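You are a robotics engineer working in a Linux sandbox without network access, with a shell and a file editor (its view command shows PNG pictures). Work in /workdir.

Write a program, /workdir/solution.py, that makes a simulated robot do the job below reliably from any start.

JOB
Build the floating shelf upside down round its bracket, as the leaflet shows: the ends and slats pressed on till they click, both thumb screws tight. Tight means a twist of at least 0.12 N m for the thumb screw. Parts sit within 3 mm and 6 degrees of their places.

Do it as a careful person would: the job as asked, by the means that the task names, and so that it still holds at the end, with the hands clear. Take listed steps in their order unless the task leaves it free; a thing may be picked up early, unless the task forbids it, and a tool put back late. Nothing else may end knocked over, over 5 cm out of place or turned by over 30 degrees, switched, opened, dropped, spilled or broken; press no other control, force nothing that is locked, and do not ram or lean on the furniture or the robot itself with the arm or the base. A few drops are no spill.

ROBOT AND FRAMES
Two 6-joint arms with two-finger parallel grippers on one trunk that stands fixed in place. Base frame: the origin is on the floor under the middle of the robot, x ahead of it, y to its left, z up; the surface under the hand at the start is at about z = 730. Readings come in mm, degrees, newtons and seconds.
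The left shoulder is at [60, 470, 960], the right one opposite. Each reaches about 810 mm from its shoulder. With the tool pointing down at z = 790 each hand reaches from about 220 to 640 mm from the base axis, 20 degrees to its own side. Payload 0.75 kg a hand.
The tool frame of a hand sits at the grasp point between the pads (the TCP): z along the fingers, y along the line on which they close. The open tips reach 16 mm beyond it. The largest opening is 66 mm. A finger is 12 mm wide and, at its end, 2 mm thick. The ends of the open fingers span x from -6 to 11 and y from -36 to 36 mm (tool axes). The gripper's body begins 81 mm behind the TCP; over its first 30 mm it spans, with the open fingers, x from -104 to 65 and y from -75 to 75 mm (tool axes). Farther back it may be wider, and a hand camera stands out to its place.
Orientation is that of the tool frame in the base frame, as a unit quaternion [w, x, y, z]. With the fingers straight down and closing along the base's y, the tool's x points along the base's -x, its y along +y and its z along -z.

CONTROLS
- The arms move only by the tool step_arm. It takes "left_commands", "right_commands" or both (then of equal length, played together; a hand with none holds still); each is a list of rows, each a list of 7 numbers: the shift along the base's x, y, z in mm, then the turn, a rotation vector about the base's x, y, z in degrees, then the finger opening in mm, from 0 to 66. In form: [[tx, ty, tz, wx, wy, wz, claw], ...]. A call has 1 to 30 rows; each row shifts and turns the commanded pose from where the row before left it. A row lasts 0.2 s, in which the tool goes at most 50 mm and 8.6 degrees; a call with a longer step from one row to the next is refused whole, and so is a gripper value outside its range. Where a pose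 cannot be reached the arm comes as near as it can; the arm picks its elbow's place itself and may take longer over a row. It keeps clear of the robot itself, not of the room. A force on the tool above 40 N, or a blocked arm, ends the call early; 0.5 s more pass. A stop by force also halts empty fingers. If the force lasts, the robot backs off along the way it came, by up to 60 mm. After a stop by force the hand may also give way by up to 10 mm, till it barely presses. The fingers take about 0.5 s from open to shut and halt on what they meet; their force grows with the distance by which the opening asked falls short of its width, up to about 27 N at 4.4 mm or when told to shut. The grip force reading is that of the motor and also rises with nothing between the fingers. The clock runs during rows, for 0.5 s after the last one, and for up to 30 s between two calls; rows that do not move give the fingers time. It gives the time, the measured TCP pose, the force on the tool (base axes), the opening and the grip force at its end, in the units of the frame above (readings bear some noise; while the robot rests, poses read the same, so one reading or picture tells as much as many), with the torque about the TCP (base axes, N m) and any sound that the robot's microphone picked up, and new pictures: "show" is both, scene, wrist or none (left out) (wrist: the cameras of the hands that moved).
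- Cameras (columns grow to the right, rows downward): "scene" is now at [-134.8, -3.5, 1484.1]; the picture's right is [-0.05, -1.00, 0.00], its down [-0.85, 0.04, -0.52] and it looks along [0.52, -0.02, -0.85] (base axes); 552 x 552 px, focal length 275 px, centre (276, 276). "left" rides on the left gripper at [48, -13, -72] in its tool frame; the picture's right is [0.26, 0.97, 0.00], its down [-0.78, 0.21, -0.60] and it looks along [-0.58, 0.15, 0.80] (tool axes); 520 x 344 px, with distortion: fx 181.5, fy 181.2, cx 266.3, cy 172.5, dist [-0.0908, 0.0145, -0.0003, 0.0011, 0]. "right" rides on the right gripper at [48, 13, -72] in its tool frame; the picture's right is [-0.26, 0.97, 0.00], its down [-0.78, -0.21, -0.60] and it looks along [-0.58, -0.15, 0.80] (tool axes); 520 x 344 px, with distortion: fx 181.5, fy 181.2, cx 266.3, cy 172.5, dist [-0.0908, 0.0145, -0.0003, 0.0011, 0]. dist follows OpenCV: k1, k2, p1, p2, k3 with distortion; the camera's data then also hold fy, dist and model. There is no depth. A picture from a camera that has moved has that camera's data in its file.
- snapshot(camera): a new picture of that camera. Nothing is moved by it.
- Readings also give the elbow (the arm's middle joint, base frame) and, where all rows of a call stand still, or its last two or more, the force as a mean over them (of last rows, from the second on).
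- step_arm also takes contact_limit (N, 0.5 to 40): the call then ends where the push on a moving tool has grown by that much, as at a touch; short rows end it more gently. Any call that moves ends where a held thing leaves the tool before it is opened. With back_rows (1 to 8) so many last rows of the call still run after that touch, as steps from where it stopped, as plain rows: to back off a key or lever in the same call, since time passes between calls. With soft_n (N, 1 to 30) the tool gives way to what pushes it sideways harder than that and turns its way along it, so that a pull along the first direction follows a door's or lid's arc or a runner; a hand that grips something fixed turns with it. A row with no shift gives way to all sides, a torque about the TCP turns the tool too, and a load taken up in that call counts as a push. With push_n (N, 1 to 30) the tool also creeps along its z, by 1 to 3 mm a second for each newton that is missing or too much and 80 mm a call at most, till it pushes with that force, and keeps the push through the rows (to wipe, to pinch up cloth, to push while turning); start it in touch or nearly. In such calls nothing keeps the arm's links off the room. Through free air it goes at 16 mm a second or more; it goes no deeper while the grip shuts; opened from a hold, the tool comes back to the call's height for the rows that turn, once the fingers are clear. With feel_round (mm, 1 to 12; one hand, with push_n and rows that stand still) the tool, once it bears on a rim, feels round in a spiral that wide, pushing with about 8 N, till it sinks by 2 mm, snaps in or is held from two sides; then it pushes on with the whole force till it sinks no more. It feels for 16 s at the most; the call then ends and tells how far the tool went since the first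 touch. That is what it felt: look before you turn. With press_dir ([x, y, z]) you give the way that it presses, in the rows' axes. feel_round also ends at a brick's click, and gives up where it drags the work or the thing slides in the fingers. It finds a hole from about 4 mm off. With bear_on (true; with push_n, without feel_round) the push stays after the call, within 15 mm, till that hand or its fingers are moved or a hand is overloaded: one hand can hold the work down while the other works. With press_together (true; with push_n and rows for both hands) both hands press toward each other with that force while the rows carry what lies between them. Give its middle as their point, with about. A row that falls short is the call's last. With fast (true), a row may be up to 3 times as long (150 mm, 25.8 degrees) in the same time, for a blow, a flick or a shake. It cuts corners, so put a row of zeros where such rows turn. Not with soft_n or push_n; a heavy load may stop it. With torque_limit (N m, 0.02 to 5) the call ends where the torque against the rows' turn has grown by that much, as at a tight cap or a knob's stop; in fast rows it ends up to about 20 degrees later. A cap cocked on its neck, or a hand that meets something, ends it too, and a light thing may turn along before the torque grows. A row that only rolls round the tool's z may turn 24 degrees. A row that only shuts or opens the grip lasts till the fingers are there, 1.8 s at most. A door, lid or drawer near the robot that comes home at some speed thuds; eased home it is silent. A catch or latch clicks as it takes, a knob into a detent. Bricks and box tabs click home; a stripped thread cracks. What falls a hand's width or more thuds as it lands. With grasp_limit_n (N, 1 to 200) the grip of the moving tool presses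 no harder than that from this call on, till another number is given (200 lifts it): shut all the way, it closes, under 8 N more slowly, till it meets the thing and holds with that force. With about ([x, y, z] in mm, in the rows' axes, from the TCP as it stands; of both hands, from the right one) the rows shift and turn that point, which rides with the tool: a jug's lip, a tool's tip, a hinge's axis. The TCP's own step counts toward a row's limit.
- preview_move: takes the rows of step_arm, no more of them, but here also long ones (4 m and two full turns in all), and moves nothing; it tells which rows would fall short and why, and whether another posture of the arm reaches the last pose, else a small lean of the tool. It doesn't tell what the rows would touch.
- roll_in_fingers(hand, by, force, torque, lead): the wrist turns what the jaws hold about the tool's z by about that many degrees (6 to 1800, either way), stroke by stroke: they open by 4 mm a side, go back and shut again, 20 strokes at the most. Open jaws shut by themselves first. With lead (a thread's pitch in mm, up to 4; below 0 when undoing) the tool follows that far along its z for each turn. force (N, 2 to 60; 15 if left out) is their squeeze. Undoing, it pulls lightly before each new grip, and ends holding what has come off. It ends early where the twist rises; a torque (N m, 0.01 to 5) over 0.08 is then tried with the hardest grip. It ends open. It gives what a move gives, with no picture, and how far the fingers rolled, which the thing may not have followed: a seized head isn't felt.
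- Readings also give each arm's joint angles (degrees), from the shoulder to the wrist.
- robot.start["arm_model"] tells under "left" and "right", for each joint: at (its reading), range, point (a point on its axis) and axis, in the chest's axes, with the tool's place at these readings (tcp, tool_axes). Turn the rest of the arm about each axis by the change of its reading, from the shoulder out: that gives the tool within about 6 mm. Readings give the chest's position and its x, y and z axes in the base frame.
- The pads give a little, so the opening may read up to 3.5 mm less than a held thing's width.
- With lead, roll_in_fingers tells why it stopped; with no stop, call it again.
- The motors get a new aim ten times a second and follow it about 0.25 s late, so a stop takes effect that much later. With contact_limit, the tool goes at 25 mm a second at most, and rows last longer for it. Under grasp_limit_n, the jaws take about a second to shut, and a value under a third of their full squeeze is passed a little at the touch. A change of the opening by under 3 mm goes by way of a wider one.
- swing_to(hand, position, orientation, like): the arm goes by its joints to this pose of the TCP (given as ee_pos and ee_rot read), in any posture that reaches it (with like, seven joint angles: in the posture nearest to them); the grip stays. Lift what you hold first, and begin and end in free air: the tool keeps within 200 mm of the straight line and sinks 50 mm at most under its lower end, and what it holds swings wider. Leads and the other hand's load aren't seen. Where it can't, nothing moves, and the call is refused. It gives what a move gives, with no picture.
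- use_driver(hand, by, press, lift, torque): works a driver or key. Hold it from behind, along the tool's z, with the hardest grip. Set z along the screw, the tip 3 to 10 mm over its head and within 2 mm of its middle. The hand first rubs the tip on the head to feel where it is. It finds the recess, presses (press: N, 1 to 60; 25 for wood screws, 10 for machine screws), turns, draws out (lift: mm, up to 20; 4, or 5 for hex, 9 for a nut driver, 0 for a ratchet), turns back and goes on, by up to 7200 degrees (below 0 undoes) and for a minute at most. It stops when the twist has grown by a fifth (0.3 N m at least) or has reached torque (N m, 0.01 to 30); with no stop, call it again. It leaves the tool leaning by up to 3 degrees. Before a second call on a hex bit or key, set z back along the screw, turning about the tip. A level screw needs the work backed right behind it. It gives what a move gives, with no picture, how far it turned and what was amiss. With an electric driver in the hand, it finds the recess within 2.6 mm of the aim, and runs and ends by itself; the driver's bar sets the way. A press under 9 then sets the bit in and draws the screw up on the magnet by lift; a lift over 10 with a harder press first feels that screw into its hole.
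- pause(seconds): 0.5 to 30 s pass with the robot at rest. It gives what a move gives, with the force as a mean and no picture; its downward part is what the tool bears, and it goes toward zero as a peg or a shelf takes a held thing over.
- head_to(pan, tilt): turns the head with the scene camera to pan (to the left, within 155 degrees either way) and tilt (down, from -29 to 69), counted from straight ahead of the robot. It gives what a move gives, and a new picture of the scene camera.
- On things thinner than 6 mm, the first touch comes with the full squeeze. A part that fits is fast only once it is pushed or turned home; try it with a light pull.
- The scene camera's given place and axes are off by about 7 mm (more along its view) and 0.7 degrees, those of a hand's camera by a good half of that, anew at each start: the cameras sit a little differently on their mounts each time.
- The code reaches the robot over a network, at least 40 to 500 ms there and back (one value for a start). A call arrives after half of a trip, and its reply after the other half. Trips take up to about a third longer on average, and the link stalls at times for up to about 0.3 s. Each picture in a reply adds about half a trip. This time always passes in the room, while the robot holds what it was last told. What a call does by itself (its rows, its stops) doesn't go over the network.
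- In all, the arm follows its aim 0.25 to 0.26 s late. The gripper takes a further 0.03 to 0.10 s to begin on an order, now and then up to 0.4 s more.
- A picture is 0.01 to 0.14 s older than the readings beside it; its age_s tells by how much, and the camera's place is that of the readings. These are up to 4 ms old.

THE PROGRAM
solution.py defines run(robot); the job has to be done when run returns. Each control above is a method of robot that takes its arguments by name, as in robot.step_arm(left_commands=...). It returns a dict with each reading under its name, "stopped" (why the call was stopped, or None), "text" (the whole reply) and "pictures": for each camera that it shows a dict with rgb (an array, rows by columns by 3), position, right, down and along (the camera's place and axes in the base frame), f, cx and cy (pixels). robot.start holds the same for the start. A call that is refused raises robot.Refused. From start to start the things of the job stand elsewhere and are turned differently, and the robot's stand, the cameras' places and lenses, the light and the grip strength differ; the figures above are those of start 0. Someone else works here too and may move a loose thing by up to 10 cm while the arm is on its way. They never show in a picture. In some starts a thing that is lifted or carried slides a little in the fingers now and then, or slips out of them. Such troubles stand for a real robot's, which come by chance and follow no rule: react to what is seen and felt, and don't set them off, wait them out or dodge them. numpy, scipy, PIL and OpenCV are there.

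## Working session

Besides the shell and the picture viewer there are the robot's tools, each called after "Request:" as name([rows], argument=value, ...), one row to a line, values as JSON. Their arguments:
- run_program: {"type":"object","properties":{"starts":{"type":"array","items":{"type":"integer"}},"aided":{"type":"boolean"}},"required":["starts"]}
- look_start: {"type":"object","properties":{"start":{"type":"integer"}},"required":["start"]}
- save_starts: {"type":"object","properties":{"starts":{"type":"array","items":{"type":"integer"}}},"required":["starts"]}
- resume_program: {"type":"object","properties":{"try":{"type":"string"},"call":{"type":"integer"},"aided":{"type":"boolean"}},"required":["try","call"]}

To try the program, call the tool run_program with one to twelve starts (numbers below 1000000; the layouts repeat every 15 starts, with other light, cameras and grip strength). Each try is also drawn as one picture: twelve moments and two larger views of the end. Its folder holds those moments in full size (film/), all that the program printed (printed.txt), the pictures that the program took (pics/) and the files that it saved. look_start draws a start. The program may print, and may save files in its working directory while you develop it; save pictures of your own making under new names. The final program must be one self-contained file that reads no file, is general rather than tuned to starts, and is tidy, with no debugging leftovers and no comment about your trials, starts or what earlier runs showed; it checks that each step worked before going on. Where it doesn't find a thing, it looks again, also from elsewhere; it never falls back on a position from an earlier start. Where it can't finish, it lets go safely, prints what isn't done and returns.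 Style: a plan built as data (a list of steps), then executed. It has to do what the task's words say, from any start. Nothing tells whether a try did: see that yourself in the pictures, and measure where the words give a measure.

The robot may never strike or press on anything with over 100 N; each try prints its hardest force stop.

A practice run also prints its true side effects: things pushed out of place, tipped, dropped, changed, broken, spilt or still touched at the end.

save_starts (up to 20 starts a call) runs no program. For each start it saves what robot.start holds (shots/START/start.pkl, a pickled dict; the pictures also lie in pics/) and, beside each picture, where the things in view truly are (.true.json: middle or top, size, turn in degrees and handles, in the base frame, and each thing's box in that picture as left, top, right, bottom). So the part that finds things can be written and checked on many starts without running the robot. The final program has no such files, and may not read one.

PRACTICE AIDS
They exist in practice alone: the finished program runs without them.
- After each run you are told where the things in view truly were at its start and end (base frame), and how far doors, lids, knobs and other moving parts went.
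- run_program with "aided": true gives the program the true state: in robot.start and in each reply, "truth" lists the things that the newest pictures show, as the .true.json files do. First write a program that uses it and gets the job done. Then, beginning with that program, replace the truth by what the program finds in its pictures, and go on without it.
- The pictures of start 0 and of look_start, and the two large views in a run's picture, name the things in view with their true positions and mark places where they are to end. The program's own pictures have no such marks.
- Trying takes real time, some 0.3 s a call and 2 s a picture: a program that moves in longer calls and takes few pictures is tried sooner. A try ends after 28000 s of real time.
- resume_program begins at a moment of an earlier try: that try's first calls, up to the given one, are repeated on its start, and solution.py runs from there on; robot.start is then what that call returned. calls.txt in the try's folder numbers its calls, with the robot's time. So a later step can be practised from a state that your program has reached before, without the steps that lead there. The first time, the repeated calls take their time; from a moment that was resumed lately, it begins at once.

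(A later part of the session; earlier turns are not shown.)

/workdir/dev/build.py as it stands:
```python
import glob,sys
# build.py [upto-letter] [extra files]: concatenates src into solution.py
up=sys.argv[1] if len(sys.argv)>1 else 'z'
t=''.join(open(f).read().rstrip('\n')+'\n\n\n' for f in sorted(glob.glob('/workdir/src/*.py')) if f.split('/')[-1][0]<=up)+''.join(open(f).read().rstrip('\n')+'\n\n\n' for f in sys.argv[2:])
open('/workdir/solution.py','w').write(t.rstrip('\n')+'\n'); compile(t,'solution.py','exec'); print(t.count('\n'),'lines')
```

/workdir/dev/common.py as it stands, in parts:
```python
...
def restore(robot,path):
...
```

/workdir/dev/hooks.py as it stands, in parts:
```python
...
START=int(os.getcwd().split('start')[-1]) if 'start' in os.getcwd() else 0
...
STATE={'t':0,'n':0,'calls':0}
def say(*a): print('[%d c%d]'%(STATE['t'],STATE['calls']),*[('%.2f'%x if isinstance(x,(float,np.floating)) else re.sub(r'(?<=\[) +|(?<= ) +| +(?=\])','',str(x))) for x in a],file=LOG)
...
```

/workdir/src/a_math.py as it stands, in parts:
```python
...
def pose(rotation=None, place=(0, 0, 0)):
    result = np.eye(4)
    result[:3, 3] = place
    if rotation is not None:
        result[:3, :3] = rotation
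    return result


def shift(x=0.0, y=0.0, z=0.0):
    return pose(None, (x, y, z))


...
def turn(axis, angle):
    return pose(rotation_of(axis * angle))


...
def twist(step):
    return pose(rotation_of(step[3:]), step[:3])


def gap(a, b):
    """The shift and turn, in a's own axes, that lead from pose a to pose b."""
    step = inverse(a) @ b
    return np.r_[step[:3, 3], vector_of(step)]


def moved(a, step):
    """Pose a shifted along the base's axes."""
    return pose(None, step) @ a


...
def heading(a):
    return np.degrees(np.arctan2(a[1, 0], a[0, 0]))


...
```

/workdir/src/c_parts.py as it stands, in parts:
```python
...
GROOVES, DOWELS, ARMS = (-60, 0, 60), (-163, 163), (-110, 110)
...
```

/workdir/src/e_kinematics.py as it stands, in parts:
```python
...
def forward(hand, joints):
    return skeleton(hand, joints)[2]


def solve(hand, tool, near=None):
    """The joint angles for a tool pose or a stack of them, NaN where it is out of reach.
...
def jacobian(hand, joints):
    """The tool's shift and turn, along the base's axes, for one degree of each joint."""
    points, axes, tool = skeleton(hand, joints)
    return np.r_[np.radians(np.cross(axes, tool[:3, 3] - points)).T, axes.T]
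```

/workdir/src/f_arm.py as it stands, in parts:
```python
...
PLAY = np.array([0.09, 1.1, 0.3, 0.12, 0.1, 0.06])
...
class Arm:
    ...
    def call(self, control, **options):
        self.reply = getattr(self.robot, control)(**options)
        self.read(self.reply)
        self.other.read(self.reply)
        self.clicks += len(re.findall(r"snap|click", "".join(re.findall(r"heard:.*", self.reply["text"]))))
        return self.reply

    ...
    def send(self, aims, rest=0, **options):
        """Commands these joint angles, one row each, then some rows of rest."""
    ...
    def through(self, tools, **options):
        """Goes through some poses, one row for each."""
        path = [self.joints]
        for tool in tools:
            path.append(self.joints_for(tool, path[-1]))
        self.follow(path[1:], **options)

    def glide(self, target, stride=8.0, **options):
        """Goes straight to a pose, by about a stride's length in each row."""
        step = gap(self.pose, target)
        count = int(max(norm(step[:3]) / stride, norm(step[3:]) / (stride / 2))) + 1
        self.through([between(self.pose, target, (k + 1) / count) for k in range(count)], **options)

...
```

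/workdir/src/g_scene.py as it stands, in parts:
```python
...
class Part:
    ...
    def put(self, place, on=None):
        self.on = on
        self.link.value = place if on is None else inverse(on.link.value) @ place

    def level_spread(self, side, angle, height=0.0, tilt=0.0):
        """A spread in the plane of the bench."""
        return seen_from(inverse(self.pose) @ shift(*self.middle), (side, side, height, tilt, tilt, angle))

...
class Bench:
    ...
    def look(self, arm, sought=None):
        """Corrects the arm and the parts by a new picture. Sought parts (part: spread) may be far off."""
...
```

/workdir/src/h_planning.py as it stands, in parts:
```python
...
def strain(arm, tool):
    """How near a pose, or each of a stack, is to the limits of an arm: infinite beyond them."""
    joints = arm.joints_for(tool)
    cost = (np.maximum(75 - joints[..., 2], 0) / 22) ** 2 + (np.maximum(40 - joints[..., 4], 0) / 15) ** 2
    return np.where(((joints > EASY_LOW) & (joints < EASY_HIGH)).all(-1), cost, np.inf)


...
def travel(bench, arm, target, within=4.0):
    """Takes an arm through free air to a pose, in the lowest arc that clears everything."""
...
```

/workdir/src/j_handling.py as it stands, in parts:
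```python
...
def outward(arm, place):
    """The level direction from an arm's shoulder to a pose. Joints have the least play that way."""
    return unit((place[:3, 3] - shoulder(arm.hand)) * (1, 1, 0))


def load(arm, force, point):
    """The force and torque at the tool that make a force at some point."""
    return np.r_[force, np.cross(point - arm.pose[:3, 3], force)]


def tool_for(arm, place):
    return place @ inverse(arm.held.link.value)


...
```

```bash
cd /workdir; cat src/h_planning.py src/j_handling.py; cat dev/lib.py dev/mont.py
```

```text
# ---------------------------------------------------------------- grasps, reach and room

LEAFLET_X = 262.0


def finger_points():
    """Points on a finger's skin, in the finger's own axes."""
    points = []
    for back in (0, 2, 4, 7, 10, 14, 19, 25, 32, 40, 49, 59):
        for share in np.linspace(0, 1, 4 + back // 10):
            x = -1.5 - 0.36 * back + share * (10 + 0.56 * back)
            outer = 2 + (0.22 + 0.22 * share) * back
            points += [(x, 16.3 - back, out) for out in np.linspace(0.08 * back, outer, 2 + back // 14)]
    return np.array(points)


def box_points(box, spacing):
    ticks = [np.linspace(low, high, int((high - low) / spacing) + 2) for low, high in zip(box[::2], box[1::2])]
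    points = np.array(list(itertools.product(*ticks)))
    return points[(np.isclose(points, box[::2]) | np.isclose(points, box[1::2])).any(1)]


FINGER_POINTS = finger_points()
HAND_BOXES = [(-104, 65, -75, 75, -125, -81), (30, 68, -34, 34, -81, -62)]
HAND_POINTS = np.concatenate([box_points(box, 18) for box in HAND_BOXES])


def hand_points(opening):
    return np.concatenate([carry(finger_pose(side, opening), FINGER_POINTS) for side in (-1, 1)] + [HAND_POINTS])


class Grasp:
    """A pose of the tool in a part's axes, the width that it holds, and how unwelcome it is."""

    def __init__(self, place, width, cost, droop):
        self.pose, self.width, self.cost, self.droop = place, width, cost, droop


def grasps(closing, width, spots, approach, angles, droop=0.0):
    """Grasps at some spots (x, y, z, cost), coming from a fan of directions round the closing axis."""
    result = []
    for (*spot, cost), angle, side in itertools.product(spots, angles, (1, -1)):
        along = rotation_of(closing * angle) @ approach
        axes = np.stack([np.cross(closing * side, along), closing * side, along], 1)
        result.append(Grasp(pose(axes, spot) @ inverse(PINCH), width, cost + (angle / 30) ** 2, droop))
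    return result


FAN = (0, -10, 10, -18, 18, -25, 25, -30, 30, -35, 35)
GRASPS = {
    RIB: grasps(Y, 12, [(x, 0, z, z > 25) for x in (-19, 19) for z in (22, 28)], -Z, FAN),
    END: grasps(Y, 14, [(x, 0, z, z > 20) for x in (-22, 22) for z in (18, 24)], -Z, FAN),
    SPAR: grasps(Y, 12, [(x, 0, z, abs(x) / 30 + (z > 20)) for x in (-85, -30, 30, 85) for z in (18, 24)], -Z, FAN),
    BRACKET: grasps(X, 4, [(-48, y, 17, abs(y) / 15) for y in (-30, 0, 30)], -Z, FAN, droop=0.6),
    SLAT: grasps(Y, 55, [(x, 0, 8.5, abs(x) / 20) for x in (-30, 0, 30)], -Z, FAN[:5], droop=0.3),
    SCREW: sum((grasps(closing, 22.4, [(0, 0, 27, 0)], -Z, FAN) for closing in ring(0, 0, 0, 1, 12)[:6]), []),
    PANEL: grasps(X, 8, [(56, y, 36, abs(y) / 100) for y in range(-150, 151, 50)], -Z, FAN)
    + grasps(Y, 47.3, [(x, y, z, 2) for x in (-36, 0) for y in (-30, 30) for z in (12.5, 13.8)], -Z, FAN),
}
GRASPS[DRILLED] = GRASPS[SLAT]


def strain(arm, tool):
    """How near a pose, or each of a stack, is to the limits of an arm: infinite beyond them."""
    joints = arm.joints_for(tool)
    cost = (np.maximum(75 - joints[..., 2], 0) / 22) ** 2 + (np.maximum(40 - joints[..., 4], 0) / 15) ** 2
    return np.where(((joints > EASY_LOW) & (joints < EASY_HIGH)).all(-1), cost, np.inf)


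def room(bench, points, *apart):
    """How far some points stay from the table, the leaflet and the things on the bench."""
    result = min(points[:, 2].min() - TABLE_Z, bench.board.pose[0, 3] + LEAFLET_X - points[:, 0].max())
    points = points[points[:, 2] < TABLE_Z + 130]
    for body in bench.bodies if len(points) else ():
        if body not in apart and not isinstance(getattr(body, "on", None), Arm):
            result = min(result, body.shape.clearance(carry(inverse(body.pose), points)).min())
    return result


def opening_for(bench, tool, width, *apart):
    """The opening that leaves the most room on both sides of the fingers, and that room."""
    openings = np.unique(np.minimum(width + np.array([5, 8, 11, 15]), FULL_OPENING))
    rooms = [min(room(bench, carry(tool, hand_points(o)), *apart), (o - width) / 2) for o in openings]
    best = np.argmax(np.round(rooms) + (openings - width) / 100)
    return openings[best], rooms[best]


class Stop:
    """A pose at which a part is to be taken or left, and what it costs to hold it there."""

    def __init__(self, bench, part, place, weight=0.5, lift=0.0):
        self.bench, self.part, self.place, self.lift, self.rooms = bench, part, place, lift, {}
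        self.tools = place @ np.array([grasp.pose for grasp in GRASPS[part.shape]])
        self.costs = np.array([weight * strain(arm, self.tools) for arm in bench.arms])
        self.costs[:, self.tools[:, 2, 2] > -0.75] = np.inf

    def tightness(self, index):
        if index not in self.rooms:
            apart = [] if self.part is self.bench.panel else [self.part]
            width = GRASPS[self.part.shape][index].width
            free = opening_for(self.bench, moved(self.tools[index], Z * self.lift), width, *apart)[1]
            self.rooms[index] = np.inf if free < 0.3 else 2 / free
        return self.rooms[index]


def choose_grasp(*stops, limit=np.inf):
    """The cost, arm and grasp of the best way to hold a part at each of some stops."""
    bench, choices = stops[0].bench, GRASPS[stops[0].part.shape]
    costs = sum(stop.costs for stop in stops) + [grasp.cost for grasp in choices]
    best = (limit, None, None)
    for side, index in zip(*np.unravel_index(np.argsort(costs, None), costs.shape)):
        cost = costs[side, index]
        if cost >= best[0]:
            break
        for stop in stops:
            cost += stop.tightness(index) if cost < best[0] else 0
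        if cost < best[0]:
            best = (cost, bench.arms[side], choices[index])
    return best


def free_spots(bench, part, keep_out):
    """Upright poses on the board that leave room round a part, each with a cost for being tight."""
    outline_points = box_points((*np.c_[part.shape.low, part.shape.high][:2].ravel(), 4, 4.1), 14)
    obstacles = [body for body in bench.parts if body is not part] + keep_out
    obstacles.append(Body(Shape(FITTINGS), bench.board.chain))
    grid = np.array(list(itertools.product(range(-160, 161, 16), range(-384, 385, 16), [0])), float)
    spots = []
    for angle in range(0, 360, 360 if part.shape is SCREW else 15):
        local = grid[:, None] + carry(turn(Z, angle), outline_points)
        inside = (abs(local[..., :2]) < (172, 397)).all((1, 2))
        points = carry(bench.board.pose, local[inside])
        free = np.min([body.shape.clearance(carry(inverse(body.pose), points.reshape(-1, 3))).reshape(points.shape[:2])
                       for body in obstacles], (0, 2), initial=60) if inside.any() else []
        spots += [(25 / gap_left, bench.board.pose @ shift(*place) @ turn(Z, angle))
                  for place, gap_left in zip(grid[inside], free) if gap_left > 8]
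    return spots


def travel(bench, arm, target, within=4.0):
    """Takes an arm through free air to a pose, in the lowest arc that clears everything."""
    goal = arm.joints_for(target)
    if np.isnan(goal).any():
        raise Trouble(f"the {arm.hand} arm does not reach")
    points = hand_points(max(arm.width, arm.opening))[::3]
    if arm.held:
        points = np.r_[points, carry(arm.held.link.value, arm.held.shape.points[::4])]
    least = min(room(bench, carry(arm.pose, points)) - 2, room(bench, carry(target, points)) - 2, 18)
    shares = np.linspace(0, 1, 61)[:, None]
    for rise in (0, 3, 6, 10, 15, 22):
        along = ((shares - 0.12) / 0.76).clip(0, 1) if rise else shares
        arc = np.minimum(np.minimum(shares, 1 - shares) / 0.12, 1)
        path = arm.joints + (goal - arm.joints) * along - arc * (0, rise, 0, 0, -rise, 0)
        tools = [arm.true_pose(joints) for joints in path]
        if room(bench, np.concatenate([carry(tool, points) for tool in tools[2:-2:2]])) > least:
            break
    steps = np.array([gap(a, b) for a, b in zip(tools, tools[1:])])
    way = np.r_[0, np.cumsum(np.maximum(norm(steps[:, :3]) / (30 if arm.held else 42), norm(steps[:, 3:]) / 8))]
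    count = int(way[-1] + 2)
    ticks = np.interp(np.arange(1, count + 1), [0, 1, count - 1, count], [0, 0.5, count - 1.5, count - 1])
    rows = np.array([np.interp(ticks * way[-1] / (count - 1), way, column) for column in path.T]).T
    arm.follow(list(rows), rest=1)
    arm.go(target, within)


def park(bench, arm):
    place = shift(270, 500 * SIDES[arm.hand], 960) @ DOWN
    if arm.miss(place) > 60:
        travel(bench, arm, place, 30)
# ---------------------------------------------------------------- taking, carrying and leaving parts


def outward(arm, place):
    """The level direction from an arm's shoulder to a pose. Joints have the least play that way."""
    return unit((place[:3, 3] - shoulder(arm.hand)) * (1, 1, 0))


def load(arm, force, point):
    """The force and torque at the tool that make a force at some point."""
    return np.r_[force, np.cross(point - arm.pose[:3, 3], force)]


def tool_for(arm, place):
    return place @ inverse(arm.held.link.value)


def pick(bench, arm, part, grasp):
    """Shuts the fingers on a part, after two looks on the way down."""
    park(bench, arm.other)
    apart = [] if part is bench.panel else [part]
    arm.opening = FULL_OPENING
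    away = Z - 0.2 * outward(arm, part.pose)
    travel(bench, arm, moved(part.pose @ grasp.pose, 65 * away), 12)
    bench.look(arm, {part: part.level_spread(3, 3)})
    arm.opening = opening_for(bench, part.pose @ grasp.pose, grasp.width, *apart)[0]
    arm.glide(moved(part.pose @ grasp.pose, 30 * Z + 2 * away), rest=1)
    bench.look(arm)
    target = part.pose @ grasp.pose
    for height in (18, 6, 0):
        arm.glide(moved(target, height * Z), 5)
    arm.go(target, 1.8, 4, tries=2)
    arm.grip(0)
    if abs(arm.width + 1.2 - grasp.width) > 2.5:
        let_go(bench, arm)
        raise Trouble(f"the fingers missed the {part.name}")
    part.put(part.pose, arm)
    arm.held, part.grasp = part, grasp
    part.square_to_pads()


def let_go(bench, arm, on=None):
    """Opens the fingers and draws them off."""
    part, arm.held = arm.held, None
    if part:
        part.put(part.pose, on)
    arm.grip(opening_for(bench, arm.pose, arm.width + 1.2, part)[0])
    arm.glide(moved(arm.pose, 45 * Z), 6)


def lift(bench, arm):
    arm.glide(moved(arm.pose, 60 * Z), 8, rest=1)
    bench.look(arm)


def put_down(bench, arm, place):
    """Sets the held part down lightly, and looks where it has come to stand."""
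    part, away = arm.held, Z - 0.15 * outward(arm, place)
    travel(bench, arm, tool_for(arm, moved(place, 50 * away)), 12)
    for height in (25, 10, 3):
        bench.look(arm)
        arm.glide(tool_for(arm, moved(place, height * away)), 5)
    for _ in range(3):
        height = part.pose[2, 3] - place[2, 3]
        arm.through([tool_for(arm, moved(place, height * Z))] * 2, push=load(arm, -2 * Z, part.pose[:3, 3]))
        if part.pose[2, 3] - place[2, 3] > height - 0.8:
            break
    rest = shift(*part.pose[:2, 3], place[2, 3]) @ turn(Z, heading(part.pose))
    let_go(bench, arm)
    part.put(rest)
    arm.grip(FULL_OPENING)
    bench.look(arm, {part: part.level_spread(1.5, 1.5)})


def drag(bench, target):
    """Slides the panel over the board to a pose."""
    panel = bench.panel
    for _ in range(4):
        miss = gap(target, panel.pose)
        if norm(miss[:2]) < 5 and abs(miss[5]) < 2.5:
            return
        _, arm, grasp = choose_grasp(Stop(bench, panel, panel.pose), Stop(bench, panel, target, lift=80))
        if arm is None:
            break
        pick(bench, arm, panel, grasp)
        start, goal = panel.pose, target @ inverse(panel.link.value)
        arm.glide(moved(goal, Z * (arm.pose - goal)[2, 3]), 5, rest=2)
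        rest = shift(*panel.pose[:2, 3], start[2, 3]) @ turn(Z, heading(panel.pose))
        let_go(bench, arm)
        panel.put(rest)
        arm.grip(FULL_OPENING)
        bench.look(arm, {panel: panel.level_spread(4, 2)})
    raise Trouble("the panel could not be brought within reach")


def best_spot(bench, part, keep_out, onward=()):
    """The cheapest way (cost, arm, grasp, pose) to a free spot from which one of some stops is reached."""
    here, options = Stop(bench, part, part.pose), []
    spots = free_spots(bench, part, keep_out)
    extra = np.array([grasp.cost for grasp in GRASPS[part.shape]])
    for k in np.random.default_rng(0).permutation(len(spots))[:1500]:
        cost, place = spots[k]
        stop = Stop(bench, part, place)
        cost += norm(place[:3, 3] - part.pose[:3, 3]) / 300
        legs = (here.costs + stop.costs + extra).min(), min(((stop.costs + goal.costs + extra).min()
                                                             for goal in onward), default=0)
        options.append((cost + sum(legs), cost, stop))
    best = (np.inf, None, None, None)
    for least, cost, stop in sorted(options, key=lambda option: option[0])[:60]:
        if least >= best[0] - 0.5:
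            break
        first, arm, grasp = choose_grasp(here, stop, limit=best[0] - cost)
        cost += first + min((choose_grasp(stop, goal, limit=best[0] - cost)[0] for goal in onward), default=0)
        if cost < best[0]:
            best = (cost, arm, grasp, stop.place)
    return best
import glob,pickle,sys,time,os
for _f in sorted(glob.glob('/workdir/src/*.py')): exec(compile(open(_f).read(),_f,'exec'))
np.set_printoptions(precision=2,suppress=True,linewidth=190)
def camT(pic):
    u,_,v=np.linalg.svd(np.stack([pic['right'],pic['down'],pic['along']],1)); return pose(u@v,pic['position'])
def readT(st,h):
    q=st[h+'_ee_rot']; return pose(Rotation.from_quat([*q[1:],q[0]]).as_matrix(),st[h+'_ee_pos'])
def draw(view,bodies=None,s=1.2,rot=True,text='',gamma=1):
    im=cv2.resize(np.ascontiguousarray(view.rgb[...,::-1]),None,fx=s,fy=s,interpolation=cv2.INTER_CUBIC)
    if gamma!=1: im=(255*(im/255.)**gamma).astype(np.uint8)
    for m in gather([view],bodies,2,3 if s>1.5 else 4):
        hit=(m.strength*np.exp(-.5*(m.offsets/.9)**4)).max(1)
        for p,h in zip(m.pixels,hit): cv2.circle(im,tuple(np.int32(((p+.5)*s-.5)*16)),12,(0,255,0) if h>.3 else (255,0,255),-1,cv2.LINE_AA,4)
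    if rot and view.rgb.shape[0]!=view.rgb.shape[1]: im=np.ascontiguousarray(im[::-1,::-1])
    cv2.putText(im,str(text),(4,14),0,.5,(0,255,255),1)
    return im
def sheet(ims,cols,name='/workdir/pics/a.png'):
    h=max(i.shape[0] for i in ims); w=max(i.shape[1] for i in ims)
    W=np.zeros((h*((len(ims)+cols-1)//cols),w*cols,3),np.uint8)
    for k,i in enumerate(ims): W[k//cols*h:k//cols*h+i.shape[0],k%cols*w:k%cols*w+i.shape[1]]=i
    cv2.imwrite(name,W)
def survey(s): return [e for e in pickle.load(open(glob.glob(f'/workdir/runs/00[67]_start{s}/log.pkl')[0],'rb')) if 'pic' in e]
def truths(L):
    th={}
    for e in L:
        for x in e['truth'] or []: th[(x['name'],tuple(x['centre']))]=x
    return list(th.values())
def true_bodies(th):
    B=[]
    for x in th:
        c=x['centre']; n=x['name']; z=x['foot_top_z'][0]; k=None
        if x['tilt']: continue
        if 'rib' in n: k='RIB',shift(c[0],c[1],z)@turn(Z,x['yaw']+90)
        if 'spar' in n: k='SPAR',shift(c[0],c[1],z)@turn(Z,x['yaw'])
        if 'end piece' in n: k='END',shift(c[0],c[1],z)@turn(Z,x['yaw']+90)
        if 'slat' in n: k=('DRILLED' if 'drill' in n and 'DRILLED' in globals() else 'SLAT'),shift(c[0],c[1],z)@turn(Z,x['yaw'])
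        if 'panel' in n: k='PANEL',shift(c[0],c[1],z)@turn(Z,x['yaw']+90)
        if 'board' in n: k='BOARD',shift(c[0],c[1],739)@turn(Z,x['yaw']+90)
        if 'bracket' in n and 'BRACKET' in globals(): k='BRACKET',shift(c[0],c[1],z)@turn(Z,x['yaw']+90)
        if 'screw' in n and 'SCREW' in globals(): k='SCREW',shift(c[0],c[1],z)
        if k: b=Body(globals()[k[0]],[Link(k[1])]); b.name=k[0]; B.append(b)
    return B
MOUNTS=pickle.load(open('/workdir/dev/mounts.pkl','rb'))
def hand_view(e,s,B,mount=None):
    h=e['cam']; t=Link(readT(e['state'],h)); w=e['state'][h+'_gripper_width']
    v=View(e['pic'],[t,mount or Link(MOUNTS[s,h])],B+[Body(FINGER,[t,Link(finger_pose(sd,w))],1.0) for sd in (-1,1)]); v.tool=t; v.read=t.value; v.h=h; v.q=np.delete(e['state'][h+'_joint angles'],2); return v
def ortho(v,T,ur,vr,s=4,grid=10,gamma=1,text=''):
    U,W=np.meshgrid(np.arange(ur[0],ur[1],1/s),np.arange(vr[1],vr[0],-1/s)); P=carry(inverse(v.pose)@T,np.stack([U,W,0*U],-1))
    uv=v.project(P).astype(np.float32); uv[P[...,2]<10]=-9
    im=cv2.remap(np.ascontiguousarray(v.rgb[...,::-1]),uv,None,cv2.INTER_CUBIC); im=(255*(im/255.)**gamma).astype(np.uint8)
    for u in range(int(np.ceil(ur[0]/grid))*grid,int(ur[1]),grid):
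        x=int(round((u-ur[0])*s)); im[::3,x]=(255,0,0) ; 
        if u%(2*grid)==0: cv2.putText(im,str(u),(x+1,im.shape[0]-3),0,.35,(0,0,255))
    for w in range(int(np.ceil(vr[0]/grid))*grid+0,int(vr[1]),grid):
        y=min(int(round((vr[1]-w)*s)),im.shape[0]-1); im[y,::3]=(255,0,0)
        if w%(2*grid)==0: cv2.putText(im,str(w),(1,y-1),0,.35,(0,0,255))
    cv2.putText(im,str(text),(30,12),0,.45,(0,255,255))
    return im
def plot(series,w=400,h=260,title='',xr=None,yr=None,lines=True):
    im=np.full((h,w,3),255,np.uint8); X_=np.concatenate([s[0] for s in series]); Y_=np.concatenate([s[1] for s in series])
    x0,x1=xr or (X_.min(),X_.max()+1e-9); y0,y1=yr or (Y_.min(),Y_.max()+1e-9)
    f=lambda x,y:(int(40+(x-x0)/(x1-x0)*(w-50)),int(h-20-(y-y0)/(y1-y0)*(h-40)))
    for v in np.linspace(y0,y1,5): cv2.line(im,f(x0,v),f(x1,v),(220,220,220)); cv2.putText(im,'%.2f'%v,(0,f(x0,v)[1]+3),0,.35,(0,0,0))
    for v in np.linspace(x0,x1,5): cv2.putText(im,'%.1f'%v,(f(v,y0)[0]-15,h-5),0,.35,(0,0,0))
    for k,s in enumerate(series):
        c=[(255,0,0),(0,0,255),(0,160,0),(200,0,200),(0,160,200),(100,100,100),(200,160,0),(0,0,0)][k%8]; P=[f(x,y) for x,y in zip(*s)]
        for a,b in zip(P,P[1:]):
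            if lines: cv2.line(im,a,b,c,1,cv2.LINE_AA)
        for a in P: cv2.circle(im,a,2,c,-1)
    cv2.putText(im,title,(45,12),0,.45,(0,0,0)); return im
SHAPES=dict(rib=RIB,spar=SPAR,end=END,drilled=DRILLED,slat=SLAT,panel=PANEL,bracket=BRACKET,screw=SCREW)
def load_view(f):
    d=pickle.load(open(f,'rb')); tool=Link(d['tool']); parts=[]
    class A: link=tool
    for n,P,on in d['parts']:
        p=Part(n,SHAPES[n.split()[0]],P); parts.append(p)
        if on=='arm': p.put(P,A)
    fingers=[Body(FINGER,[tool,Link(finger_pose(s,d['width']))],1.0) for s in (-1,1)]
    v=View(dict(rgb=d['rgb'],f=d['focal'][0],fy=d['focal'][1],cx=d['centre'][0]+.5,cy=d['centre'][1]+.5,dist=d['dist']),[tool,Link(d['mount'])],[Body(BOARD,[Link(d['board'])])]+parts+fingers)
    v.tool=tool; v.parts=parts; v.held=next((p for p in parts if p.on),None); v.fingers=fingers; v.d=d
    return v
def zoom(v,box,s=4,bodies=None,text=''):
    im=draw(v,bodies,s=s,rot=False)[box[1]*s:box[3]*s,box[0]*s:box[2]*s]; im=np.ascontiguousarray(im[::-1,::-1]); cv2.putText(im,str(text),(4,14),0,.5,(0,255,255),1); return im
import sys
from PIL import Image, ImageDraw
# usage: mont.py out cols scale rot files...
out,cols,scale,rot=sys.argv[1],int(sys.argv[2]),float(sys.argv[3]),int(sys.argv[4]); fs=sys.argv[5:]
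ims=[]
for f in fs:
    crop=None
    if ':' in f:
        f,c=f.split(':'); crop=tuple(map(int,c.split(',')))
    im=Image.open(f).convert('RGB')
    if crop: im=im.crop(crop)
    if rot: im=im.rotate(rot,expand=True)
    im=im.resize((int(im.width*scale),int(im.height*scale)),Image.BICUBIC)
    ImageDraw.Draw(im).text((3,3),f.split('/')[-1],fill=(255,255,0))
    ims.append(im)
w=max(i.width for i in ims); h=max(i.height for i in ims)
W=Image.new('RGB',(w*cols,h*((len(ims)+cols-1)//cols)))
for k,i in enumerate(ims): W.paste(i,((k%cols)*w,(k//cols)*h))
W.save(out)
```

```bash
cd /workdir; python dev/mont.py pics/a.png 3 0.65 0 runs/017_start1/v0{38,39,40,44,46,47,48,59,71}.jpg; python - <<'E'
import pickle
for n in (36,40,44,46,47,48,59,71):
    d=pickle.load(open('/workdir/runs/017_start1/v%03d.pkl'%n,'rb'))
    print(n,[(x['name'][:8],x['centre'],x['yaw'],x['tilt'],x['size']) for x in d['truth'] if any(k in x['name'] for k in ('rib','spar','panel'))])
E
```

```text
36 [('notched ', [445.0, -35.0, 762.0], -89.0, 0, [12.0, 96.0, 37.0]), ('notched ', [432.0, 94.0, 793.0], 91.0, 7, [12.0, 96.0, 37.0]), ('notched ', [443.0, 25.0, 762.0], 91.0, 0, [12.0, 96.0, 37.0]), ('long spa', [425.0, 265.0, 755.0], 0.0, 0, [300.0, 12.0, 32.0]), ('shelf to', [447.0, 25.0, 763.0], -89.0, 0, [340.0, 120.0, 48.0])]
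40 [('notched ', [444.0, -32.0, 762.0], -89.0, 0, [12.0, 96.0, 37.0]), ('notched ', [441.0, 88.0, 762.0], 91.0, 0, [12.0, 96.0, 37.0]), ('notched ', [442.0, 28.0, 762.0], 91.0, 0, [12.0, 96.0, 37.0]), ('long spa', [425.0, 265.0, 755.0], 0.0, 0, [300.0, 12.0, 32.0]), ('shelf to', [446.0, 29.0, 763.0], -89.0, 0, [340.0, 120.0, 48.0])]
44 [('notched ', [444.0, -32.0, 762.0], -89.0, 0, [12.0, 96.0, 37.0]), ('notched ', [441.0, 88.0, 762.0], 91.0, 0, [12.0, 96.0, 37.0]), ('notched ', [442.0, 28.0, 762.0], 91.0, 0, [12.0, 96.0, 37.0]), ('long spa', [441.0, 36.0, 828.0], 91.0, 5, [300.0, 12.0, 32.0]), ('shelf to', [446.0, 29.0, 763.0], -89.0, 0, [340.0, 120.0, 48.0])]
46 [('notched ', [444.0, -32.0, 762.0], -89.0, 0, [12.0, 96.0, 37.0]), ('notched ', [441.0, 88.0, 762.0], 91.0, 0, [12.0, 96.0, 37.0]), ('notched ', [442.0, 28.0, 762.0], 91.0, 0, [12.0, 96.0, 37.0]), ('long spa', [439.0, 33.0, 804.0], 91.0, 2, [300.0, 12.0, 32.0]), ('shelf to', [446.0, 29.0, 763.0], -89.0, 0, [340.0, 120.0, 48.0])]
47 [('notched ', [443.0, -37.0, 763.0], -88.0, 21, [12.0, 96.0, 37.0]), ('notched ', [440.0, 78.0, 757.0], 92.0, 62, [12.0, 96.0, 37.0]), ('notched ', [442.0, 15.0, 755.0], 91.0, 87, [12.0, 96.0, 37.0]), ('long spa', [442.0, 23.0, 777.0], 91.0, 3, [300.0, 12.0, 32.0]), ('shelf to', [445.0, 29.0, 763.0], -88.0, 0, [340.0, 120.0, 48.0])]
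48 [('notched ', [443.0, -39.0, 762.0], -88.0, 28, [12.0, 96.0, 37.0]), ('notched ', [440.0, 76.0, 755.0], 92.0, 90, [12.0, 96.0, 37.0]), ('notched ', [442.0, 14.0, 755.0], 90.0, 90, [12.0, 96.0, 37.0]), ('long spa', [441.0, 22.0, 777.0], 92.0, 0, [300.0, 12.0, 32.0]), ('shelf to', [445.0, 29.0, 763.0], -88.0, 0, [340.0, 120.0, 48.0])]
59 [('notched ', [443.0, -39.0, 762.0], -88.0, 29, [12.0, 96.0, 37.0]), ('notched ', [440.0, 76.0, 755.0], 92.0, 89, [12.0, 96.0, 37.0]), ('notched ', [442.0, 14.0, 755.0], 91.0, 90, [12.0, 96.0, 37.0]), ('long spa', [441.0, 22.0, 777.0], 92.0, 0, [300.0, 12.0, 32.0]), ('shelf to', [445.0, 29.0, 763.0], -88.0, 0, [340.0, 120.0, 48.0])]
71 [('notched ', [442.0, -45.0, 755.0], -91.0, 90, [12.0, 96.0, 37.0]), ('notched ', [440.0, 76.0, 755.0], 90.0, 90, [12.0, 96.0, 37.0]), ('notched ', [442.0, 13.0, 755.0], 90.0, 90, [12.0, 96.0, 37.0]), ('long spa', [441.0, 21.0, 777.0], 91.0, 0, [300.0, 12.0, 32.0]), ('shelf to', [445.0, 27.0, 763.0], -89.0, 0, [340.0, 120.0, 48.0])]
```

View /workdir/pics/a.png

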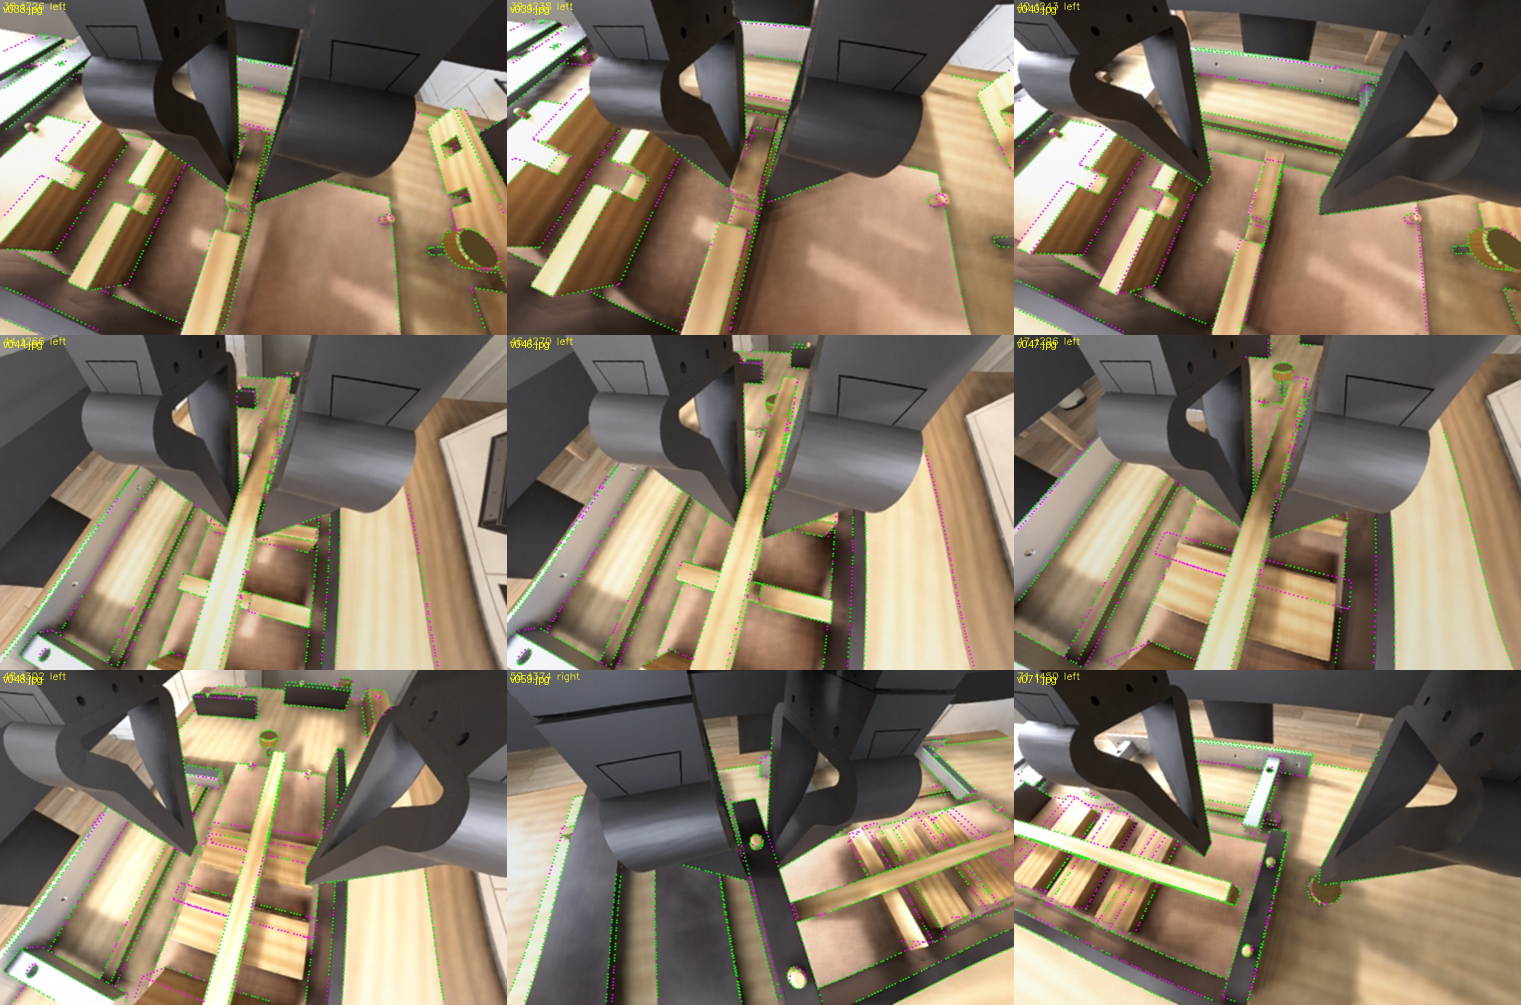

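```bash
cd /workdir
grep -n "SAVED\|FINAL" runs/017_start0/dev.txt; sed -n 170,180p runs/017_start1/calls.txt | cut -c1-200
cat > dev/x11.py <<'E'
def tru(arm,keys=('rib','spar')):
    return ' '.join('%s(%d,%d,%d)t%d'%(k[0],*x['centre'],x['tilt']) for k in keys for x in arm.reply.get('truth',[]) if k in x['name'])
def run(robot):
    bench=restore(robot,'/workdir/runs/017_start%d/state_sparheld.pkl'%START); panel=bench.panel
    arm=[a for a in bench.arms if a.held][0]; part=arm.held
    for p,y in zip(sorted([p for p in bench.parts if p.name=='rib'],key=lambda p:p.pose[1,3]),GROOVES): p.put(panel.pose@shift(-4,y,5),panel)
    seat=shift(-4,0,10)@turn(Z,90)
    if np.cos(np.radians(heading(part.pose)-heading(panel.pose@seat)))<2:
        seat=min([seat,seat@turn(Z,180)],key=lambda s:float(strain(arm,tool_for(arm,panel.pose@s))))
    S=lambda: panel.pose@seat
    out=outward(arm,S()); sg=np.sign(out@S()[:3,:3])
    def at(a,b,z,k=0): return tool_for(arm,S()@shift(a*sg[0],b*sg[1],z)@twist(np.r_[0,0,0,0,sg[0]*k,0]))
    def now(): return gap(S(),part.pose)*(sg[0],sg[1],1,1,sg[0],1)
    for trial,(a0,F) in enumerate(((-4,2),(-3,1.2),(-2,2),(-4,3))):
        travel(bench,arm,at(a0-5,-7,70,2),12); bench.look(arm,{panel:panel.level_spread(1.5,1)})
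        for h in (18,9,3):
            arm.glide(at(a0-h*.15,-2-h*.15,34+h,2),4); h!=3 and bench.look(arm)
        say('start',now()); b=-2
        for n in range(16):
            z=now()[2]; k=np.clip((z-20)/5,0,2); b=min(b+.6*(n>0)*(z>27),3) if z>27 else now()[1]
            arm.through([at(a0,b,z,k)]*3,push=load(arm,-Z*F,part.pose[:3,3])); arm.call('pause',seconds=.5) if 0 else 0
            say(' p1',b,now(),tru(arm))
            if now()[2]<18.5 and k==0: break
        a=a0; z0=now()[2]; bench.look(arm)
        for n in range(20):
            z=now()[2]
            if z>z0-1.5 and z>14: a+=.6
            else: a=now()[0]*.5
            if a>4: break
            arm.through([at(a,now()[1],z)]*3,push=load(arm,-Z*F,part.pose[:3,3]))
            say(' p2',a,now(),tru(arm))
            if now()[2]<1: break
        bench.look(arm); say('RESULT',now(),STATE['truth'] and [(x['centre'],x['tilt']) for x in STATE['truth'] if 'rib' in x['name'] or 'spar' in x['name']])
        arm.glide(moved(arm.pose,60*Z),4); bench.look(arm); T=[x['tilt'] for x in STATE['truth'] if 'rib' in x['name']]; say('tilts',T)
        if max(T)>10: break
E
python dev/build.py j dev/hooks.py dev/common.py dev/x11.py
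```

```text
22:[137 c80] SAVED drag call 80
52:[246 c137] FINAL [-0.42 0.4 -1.11 0.21 0.54 0.13]
70:[300 c169] FINAL [-0.5 -0.09 -1.08 -0.44 0.04 -0.16]
88:[356 c201] FINAL [-0.48 -0.34 -1.37 -0.34 -0.34 -0.15]
89:[356 c201] SAVED ribs call 201
94:[374 c211] SAVED sparheld call 211
116:[420 c238] FINAL [10.17 0.46 6. 4.76 -0.39 1.16]
117:[420 c238] SAVED spar call 238
144:[538 c298] FINAL [-5.39 -1.95 -9.49 -1.71 0.48 1.35]
162:[594 c330] FINAL [1.92 1.29 -0.89 -1.05 -0.15 0.75]
163:[599 c331] SAVED ends call 331
170 255.1 s step_arm
171 256.1 s step_arm
172 257.1 s step_arm
173 258.2 s step_arm
174 259.4 s step_arm
175 261.8 s step_arm
176 261.9 s snapshot
177 266.3 s step_arm
178 266.4 s snapshot
179 268.5 s step_arm
180 268.6 s snapshot
1244 lines
```

Request:
resume_program(try="017_start1", call=176, aided=true)

```text
start 1: the program ran to its end; ended at 304 s after 37 calls; force stops 0; side effects: fs spar is still touched; picture: runs/018_start1/film.png
truly, at the start (base frame, mm): notched rib middle [415.0, 118.0, 757.0], turned 180.0 degrees; notched rib middle [324.0, 368.0, 757.0], turned -90.0 degrees; notched rib middle [305.0, 402.0, 757.0], turned -91.0 degrees; long spar middle [425.0, 265.0, 755.0], turned 0.0 degrees; wall bracket middle [323.0, 50.0, 754.0], turned -90.0 degrees; shelf end piece middle [318.0, 329.0, 758.0], turned -90.0 degrees; shelf end piece middle [465.0, 395.0, 758.0], turned -88.0 degrees; plain slat middle [425.0, -288.0, 754.0], turned 0.0 degrees; drilled slat middle [425.0, -198.0, 754.0], turned 0.0 degrees; thumb screw middle [414.0, 232.0, 754.0], turned 92.0 degrees; thumb screw middle [513.0, 439.0, 754.0], turned -55.0 degrees; floating shelf parts board middle [425.0, 50.0, 746.0], turned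 -90.0 degrees; shelf top panel middle [524.0, 50.0, 763.0], turned -90.0 degrees; floating shelf leaflet middle [752.0, 94.0, 863.0], turned -96.0 degrees
truly, at the end (base frame, mm): notched rib middle [443.0, -31.0, 762.0], turned -89.0 degrees; notched rib middle [439.0, 75.0, 755.0], turned 83.0 degrees; notched rib middle [442.0, 16.0, 755.0], turned 85.0 degrees; long spar middle [441.0, 28.0, 821.0], turned 91.0 degrees; wall bracket middle [323.0, 50.0, 754.0], turned -90.0 degrees; shelf end piece middle [318.0, 329.0, 758.0], turned -90.0 degrees; shelf end piece middle [465.0, 395.0, 758.0], turned -88.0 degrees; plain slat middle [425.0, -288.0, 754.0], turned 0.0 degrees; drilled slat middle [425.0, -198.0, 754.0], turned 0.0 degrees; thumb screw middle [414.0, 232.0, 754.0], turned 92.0 degrees; thumb screw middle [513.0, 439.0, 754.0], turned -55.0 degrees; shelf top panel middle [446.0, 29.0, 763.0], turned -89.0 degrees; floating shelf parts board middle [425.0, 50.0, 746.0], turned -90.0 degrees; floating shelf leaflet middle [752.0, 94.0, 863.0], turned -96.0 degrees; finial collar middle [520.0, -525.0, 735.0], turned -90.0 degrees; round foot middle [520.0, -445.0, 739.0], turned -90.0 degrees
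```

```bash
cd /workdir; cat runs/018_start1/dev.txt
```

```text
[264 c180]  look 44 l 0.5s [-0.3 0.2 -0.9 0.2 -0. 0.1] panel:0.70/170[0.3 2.6 0. 0. 0. 0.2] E[-1.1 -0.6 0.2] t0.0/0 spar:0.64/220[0.1 0.2 -0.1 0. -0.6 0.3] E[-2. -1.1 -0.5] t6.2/6
[266 c182]  look 45 l 0.3s [0. -0. -0.2 0.1 -0. 0.] spar:0.57/221[-0. -0. 0.1 -0. -0.1 0.1] E[-2.5 -1. -0.2] t2.5/2
[268 c184]  look 46 l 0.4s [0. 0.1 0.1 0.1 -0. 0.] spar:0.58/220[-0.1 0. 0.1 0. 0.1 -0.] E[-1.9 -1.1 0.1] t1.5/1
[269 c185] start [-3.86 -2.82 32.08 0.25 2. 0.24]
[271 c186]  p1 -2.00 [-4.23 -2.12 30.45 0.08 2.16 0.26] r(444,-31,762)t0 r(441,89,762)t1 r(442,28,764)t4 s(440,33,798)t2
[272 c187]  p1 -1.40 [-4.72 -1.35 21.7 0.25 2.17 0.35] r(444,-31,762)t0 r(440,89,763)t1 r(442,29,763)t0 s(442,33,788)t2
[273 c188]  p1 -1.35 [-6.07 -1.03 14.15 0.21 0.8 0.43] r(443,-31,762)t0 r(440,89,762)t1 r(441,29,762)t1 s(441,35,781)t0
[274 c189]  p1 -1.03 [-3.1 -0.86 14.89 0.12 -0.26 0.05] r(443,-31,762)t0 r(440,87,763)t8 r(442,27,763)t8 s(441,33,781)t1
[274 c190]  look 47 l 0.3s [0.2 0.2 -0. 0.1 0. 0.1] spar:0.56/215[0.2 0.1 -0.1 -0.2 -0.5 -0.2] E[-1.6 -1.8 -1.] t0.3/1
[276 c191]  p2 -3.40 [-0.67 -0.49 14.95 -0.34 -0.47 0.25] r(443,-31,762)t0 r(440,85,763)t14 r(442,25,763)t14 s(442,31,781)t0
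[277 c192]  p2 -2.80 [-0.36 -0.62 14.95 -0.02 -0.47 0.12] r(443,-31,762)t0 r(440,85,763)t14 r(442,25,763)t15 s(442,30,781)t1
[278 c193]  p2 -2.20 [-0.2 -0.49 14.79 -0.1 -0.39 0.13] r(443,-31,762)t0 r(440,85,763)t14 r(442,25,763)t15 s(442,30,781)t1
[280 c194]  p2 -1.60 [0.13 -0.48 14.75 -0.03 -0.47 0.04] r(443,-31,762)t0 r(440,85,763)t15 r(442,25,763)t16 s(442,30,781)t1
[281 c195]  p2 -1.00 [0.33 -0.49 14.74 -0.03 -0.47 0.04] r(443,-31,762)t0 r(441,85,763)t15 r(442,25,763)t16 s(442,29,781)t1
[282 c196]  p2 -0.40 [2.23 -0.36 14.34 -0.18 -0.47 0.06] r(443,-31,762)t0 r(441,84,763)t21 r(442,23,763)t23 s(442,28,780)t0
[283 c197]  p2 0.20 [2.63 -0.42 13.84 -0.19 -0.48 -0.02] r(443,-31,762)t0 r(441,83,763)t24 r(442,23,763)t25 s(442,27,780)t1
[285 c198]  p2 1.32 [2.84 -0.31 13.64 -0.02 -0.48 -0.04] r(443,-32,762)t2 r(441,83,763)t25 r(442,23,763)t26 s(442,27,780)t1
[286 c199]  p2 1.42 [2.93 -0.41 13.54 -0.02 -0.48 -0.04] r(443,-32,762)t3 r(441,83,763)t25 r(442,20,761)t40 s(442,27,780)t1
[287 c200]  p2 1.47 [3.06 -0.31 13.48 -0.09 -0.55 0.05] r(443,-32,763)t3 r(441,83,763)t26 r(442,19,760)t46 s(442,27,780)t1
[288 c201]  p2 1.53 [3.97 -0.04 13.28 -0.07 -0.55 0.21] r(443,-33,763)t6 r(441,83,762)t28 r(442,16,755)t90 s(442,26,780)t1
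[289 c202]  p2 1.98 [4.46 -0.15 12.88 -0.08 -0.55 0.05] r(443,-33,763)t9 r(441,82,762)t31 r(442,16,755)t90 s(442,26,779)t1
[291 c203]  p2 2.23 [4.2 -0.47 9.95 0.08 -0.39 0.12] r(443,-34,763)t12 r(441,81,759)t51 r(442,16,755)t90 s(442,26,778)t3
[292 c204]  p2 2.10 [4.92 -0.38 9.19 0.02 -0.47 0.21] r(443,-36,763)t18 r(441,81,759)t53 r(442,16,755)t88 s(442,25,777)t2
[293 c205]  p2 2.46 [4.82 -0.28 9.19 -0.16 -0.47 0.07] r(443,-36,763)t18 r(441,81,759)t54 r(442,16,755)t88 s(442,25,777)t2
[294 c206]  p2 2.41 [4.82 -0.28 9.19 -0.16 -0.47 0.07] r(443,-36,763)t18 r(441,81,759)t55 r(442,17,755)t88 s(442,25,777)t2
[296 c207]  p2 2.41 [4.69 -0.34 9.23 -0.08 -0.39 0.06] r(443,-36,763)t18 r(441,80,759)t55 r(442,17,755)t88 s(442,25,777)t2
[297 c208]  p2 2.35 [4.83 -0.18 9.18 -0.16 -0.47 0.07] r(443,-36,763)t18 r(441,80,759)t56 r(442,16,755)t88 s(442,25,777)t2
[298 c209]  p2 2.41 [4.82 -0.1 9.17 -0.3 -0.48 0.25] r(443,-36,763)t18 r(441,80,758)t57 r(442,17,755)t88 s(442,25,777)t2
[299 c210]  p2 2.41 [4.83 -0.18 9.17 -0.13 -0.47 0.23] r(443,-36,763)t19 r(441,80,758)t57 r(442,17,755)t88 s(442,25,777)t2
[299 c211]  look 48 l 0.4s [0.3 0.1 -0.1 0.1 0. 0.1] spar:0.60/210[-0.2 0.1 0.4 -0.2 0.6 -0.4] E[-2.1 -1.7 -2.1] t1.1/2
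[299 c211] RESULT [5.51 -0.33 9.68 -0.43 -1.04 -0.52] [([443.0, -36.0, 763.0], 19), ([441.0, 80.0, 758.0], 57), ([442.0, 17.0, 755.0], 88), ([442.0, 25.0, 777.0], 2)]
[304 c213]  look 49 l 0.4s [-0.2 0.2 -0.7 -0.1 0. -0.] spar:0.64/215[0.2 0. 0.2 0.2 0.2 0.3] E[-2.4 -0.7 -1.6] t0.8/2
[304 c213] tilts [0, 90, 90]
```

```bash
cd /workdir
cat > dev/x12.py <<'E'
def fine(arm,point,goals,mode,rest=0):
    J=jacobian(arm.hand,arm.joints); P=J[:3]+np.radians(np.cross(J[3:].T,point-arm.pose[:3,3]).T)
    q=arm.joints.copy(); aim=arm.aim.copy(); aims=[]; here=point
    for g in goals:
        A=np.r_[P,J[3:]*.3]; A[:,1]=0
        dq=np.linalg.lstsq(A,np.r_[g-here,0,0,0],rcond=None)[0]; here=here+P@dq; q=q+dq
        lean=((aim-q+dq)/PLAY+dq/.05).clip(-1,1); new=q+lean*PLAY; new[1]=q[1]
        if mode=='C':
            free=[1,3,5]; new[free]=aim[free]; new[free]+=np.linalg.solve(J[3:,free],-J[3:]@(new-aim))
        aim=new; aims.append(aim)
    if mode=='C':
        rows=[];last=forward(arm.hand,arm.aim)
        for a in aims:
            d=(forward(arm.hand,a)-last)[:3,3].round(1); last=moved(last,d); rows.append([*map(float,d),0,0,0,arm.opening])
        arm.aim=solve(arm.hand,last,arm.aim); arm.call('step_arm',**{arm.hand+'_commands':rows+[[0,0,0,0,0,0,arm.opening]]*rest})
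    else: arm.send(aims,rest)
def run(robot):
    bench=restore(robot,'/workdir/runs/017_start%d/state_sparheld.pkl'%START); panel=bench.panel
    arm=[a for a in bench.arms if a.held][0]; part=arm.held
    seat=shift(-4,0,10)@turn(Z,90); seat=min([seat,seat@turn(Z,180)],key=lambda s:float(strain(arm,tool_for(arm,panel.pose@s))))
    S=panel.pose@seat; rng=np.random.default_rng(1); out=outward(arm,S); side=np.cross(Z,out); log=[]
    for mode in 'BCBC':
        travel(bench,arm,tool_for(arm,moved(S,Z*80-out*5)),12); arm.glide(tool_for(arm,moved(S,Z*55)),4); c=part.pose[:3,3]; E=[]
        if mode=='C': arm.send([np.where(np.arange(6)==1,arm.joints,arm.aim)],1)
        for k in range(10):
            g=c+S[:3,0]*rng.uniform(-1.5,1.5)
            for z in (0,0,-4):
                q=arm.joints; fine(arm,part.pose[:3,3],[g+Z*z],mode,1); e=part.pose[:3,3]-g-Z*z; E.append([e@out,e@side,e[2]]); log.append((mode,q,arm.aim,arm.joints))
                say(mode,z,np.array(E[-1]),arm.joints-q,arm.aim-arm.joints)
        E=np.array(E).reshape(-1,3,3); say('SUM',mode,E.mean(0).ravel(),E.std(0).ravel())
E
python dev/build.py j dev/hooks.py dev/common.py dev/x12.py
```

```text
1239 lines
```

Request:
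resume_program(try="017_start1", call=176, aided=true)

```text
start 1: the program ran to its end; ended at 402 s after 133 calls; force stops 0; side effects: fs spar is still touched; picture: runs/019_start1/film.png
truly, at the start (base frame, mm): notched rib middle [415.0, 118.0, 757.0], turned 180.0 degrees; notched rib middle [324.0, 368.0, 757.0], turned -90.0 degrees; notched rib middle [305.0, 402.0, 757.0], turned -91.0 degrees; long spar middle [425.0, 265.0, 755.0], turned 0.0 degrees; wall bracket middle [323.0, 50.0, 754.0], turned -90.0 degrees; shelf end piece middle [318.0, 329.0, 758.0], turned -90.0 degrees; shelf end piece middle [465.0, 395.0, 758.0], turned -88.0 degrees; plain slat middle [425.0, -288.0, 754.0], turned 0.0 degrees; drilled slat middle [425.0, -198.0, 754.0], turned 0.0 degrees; thumb screw middle [414.0, 232.0, 754.0], turned 92.0 degrees; thumb screw middle [513.0, 439.0, 754.0], turned -55.0 degrees; floating shelf parts board middle [425.0, 50.0, 746.0], turned -90.0 degrees; shelf top panel middle [524.0, 50.0, 763.0], turned -90.0 degrees; floating shelf leaflet middle [752.0, 94.0, 863.0], turned -96.0 degrees
truly, at the end (base frame, mm): notched rib middle [444.0, -31.0, 762.0], turned -89.0 degrees; notched rib middle [440.0, 89.0, 762.0], turned 91.0 degrees; notched rib middle [435.0, 29.0, 765.0], turned 91.0 degrees; long spar middle [442.0, 27.0, 825.0], turned 91.0 degrees; wall bracket middle [323.0, 50.0, 754.0], turned -90.0 degrees; shelf end piece middle [318.0, 329.0, 758.0], turned -90.0 degrees; shelf end piece middle [465.0, 395.0, 758.0], turned -88.0 degrees; plain slat middle [425.0, -288.0, 754.0], turned 0.0 degrees; drilled slat middle [425.0, -198.0, 754.0], turned 0.0 degrees; thumb screw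 middle [414.0, 232.0, 754.0], turned 92.0 degrees; thumb screw middle [513.0, 439.0, 754.0], turned -55.0 degrees; shelf top panel middle [446.0, 29.0, 763.0], turned -89.0 degrees; floating shelf parts board middle [425.0, 50.0, 746.0], turned -90.0 degrees; floating shelf leaflet middle [752.0, 94.0, 863.0], turned -96.0 degrees; finial collar middle [520.0, -525.0, 735.0], turned -90.0 degrees; round foot middle [520.0, -445.0, 739.0], turned -90.0 degrees
```

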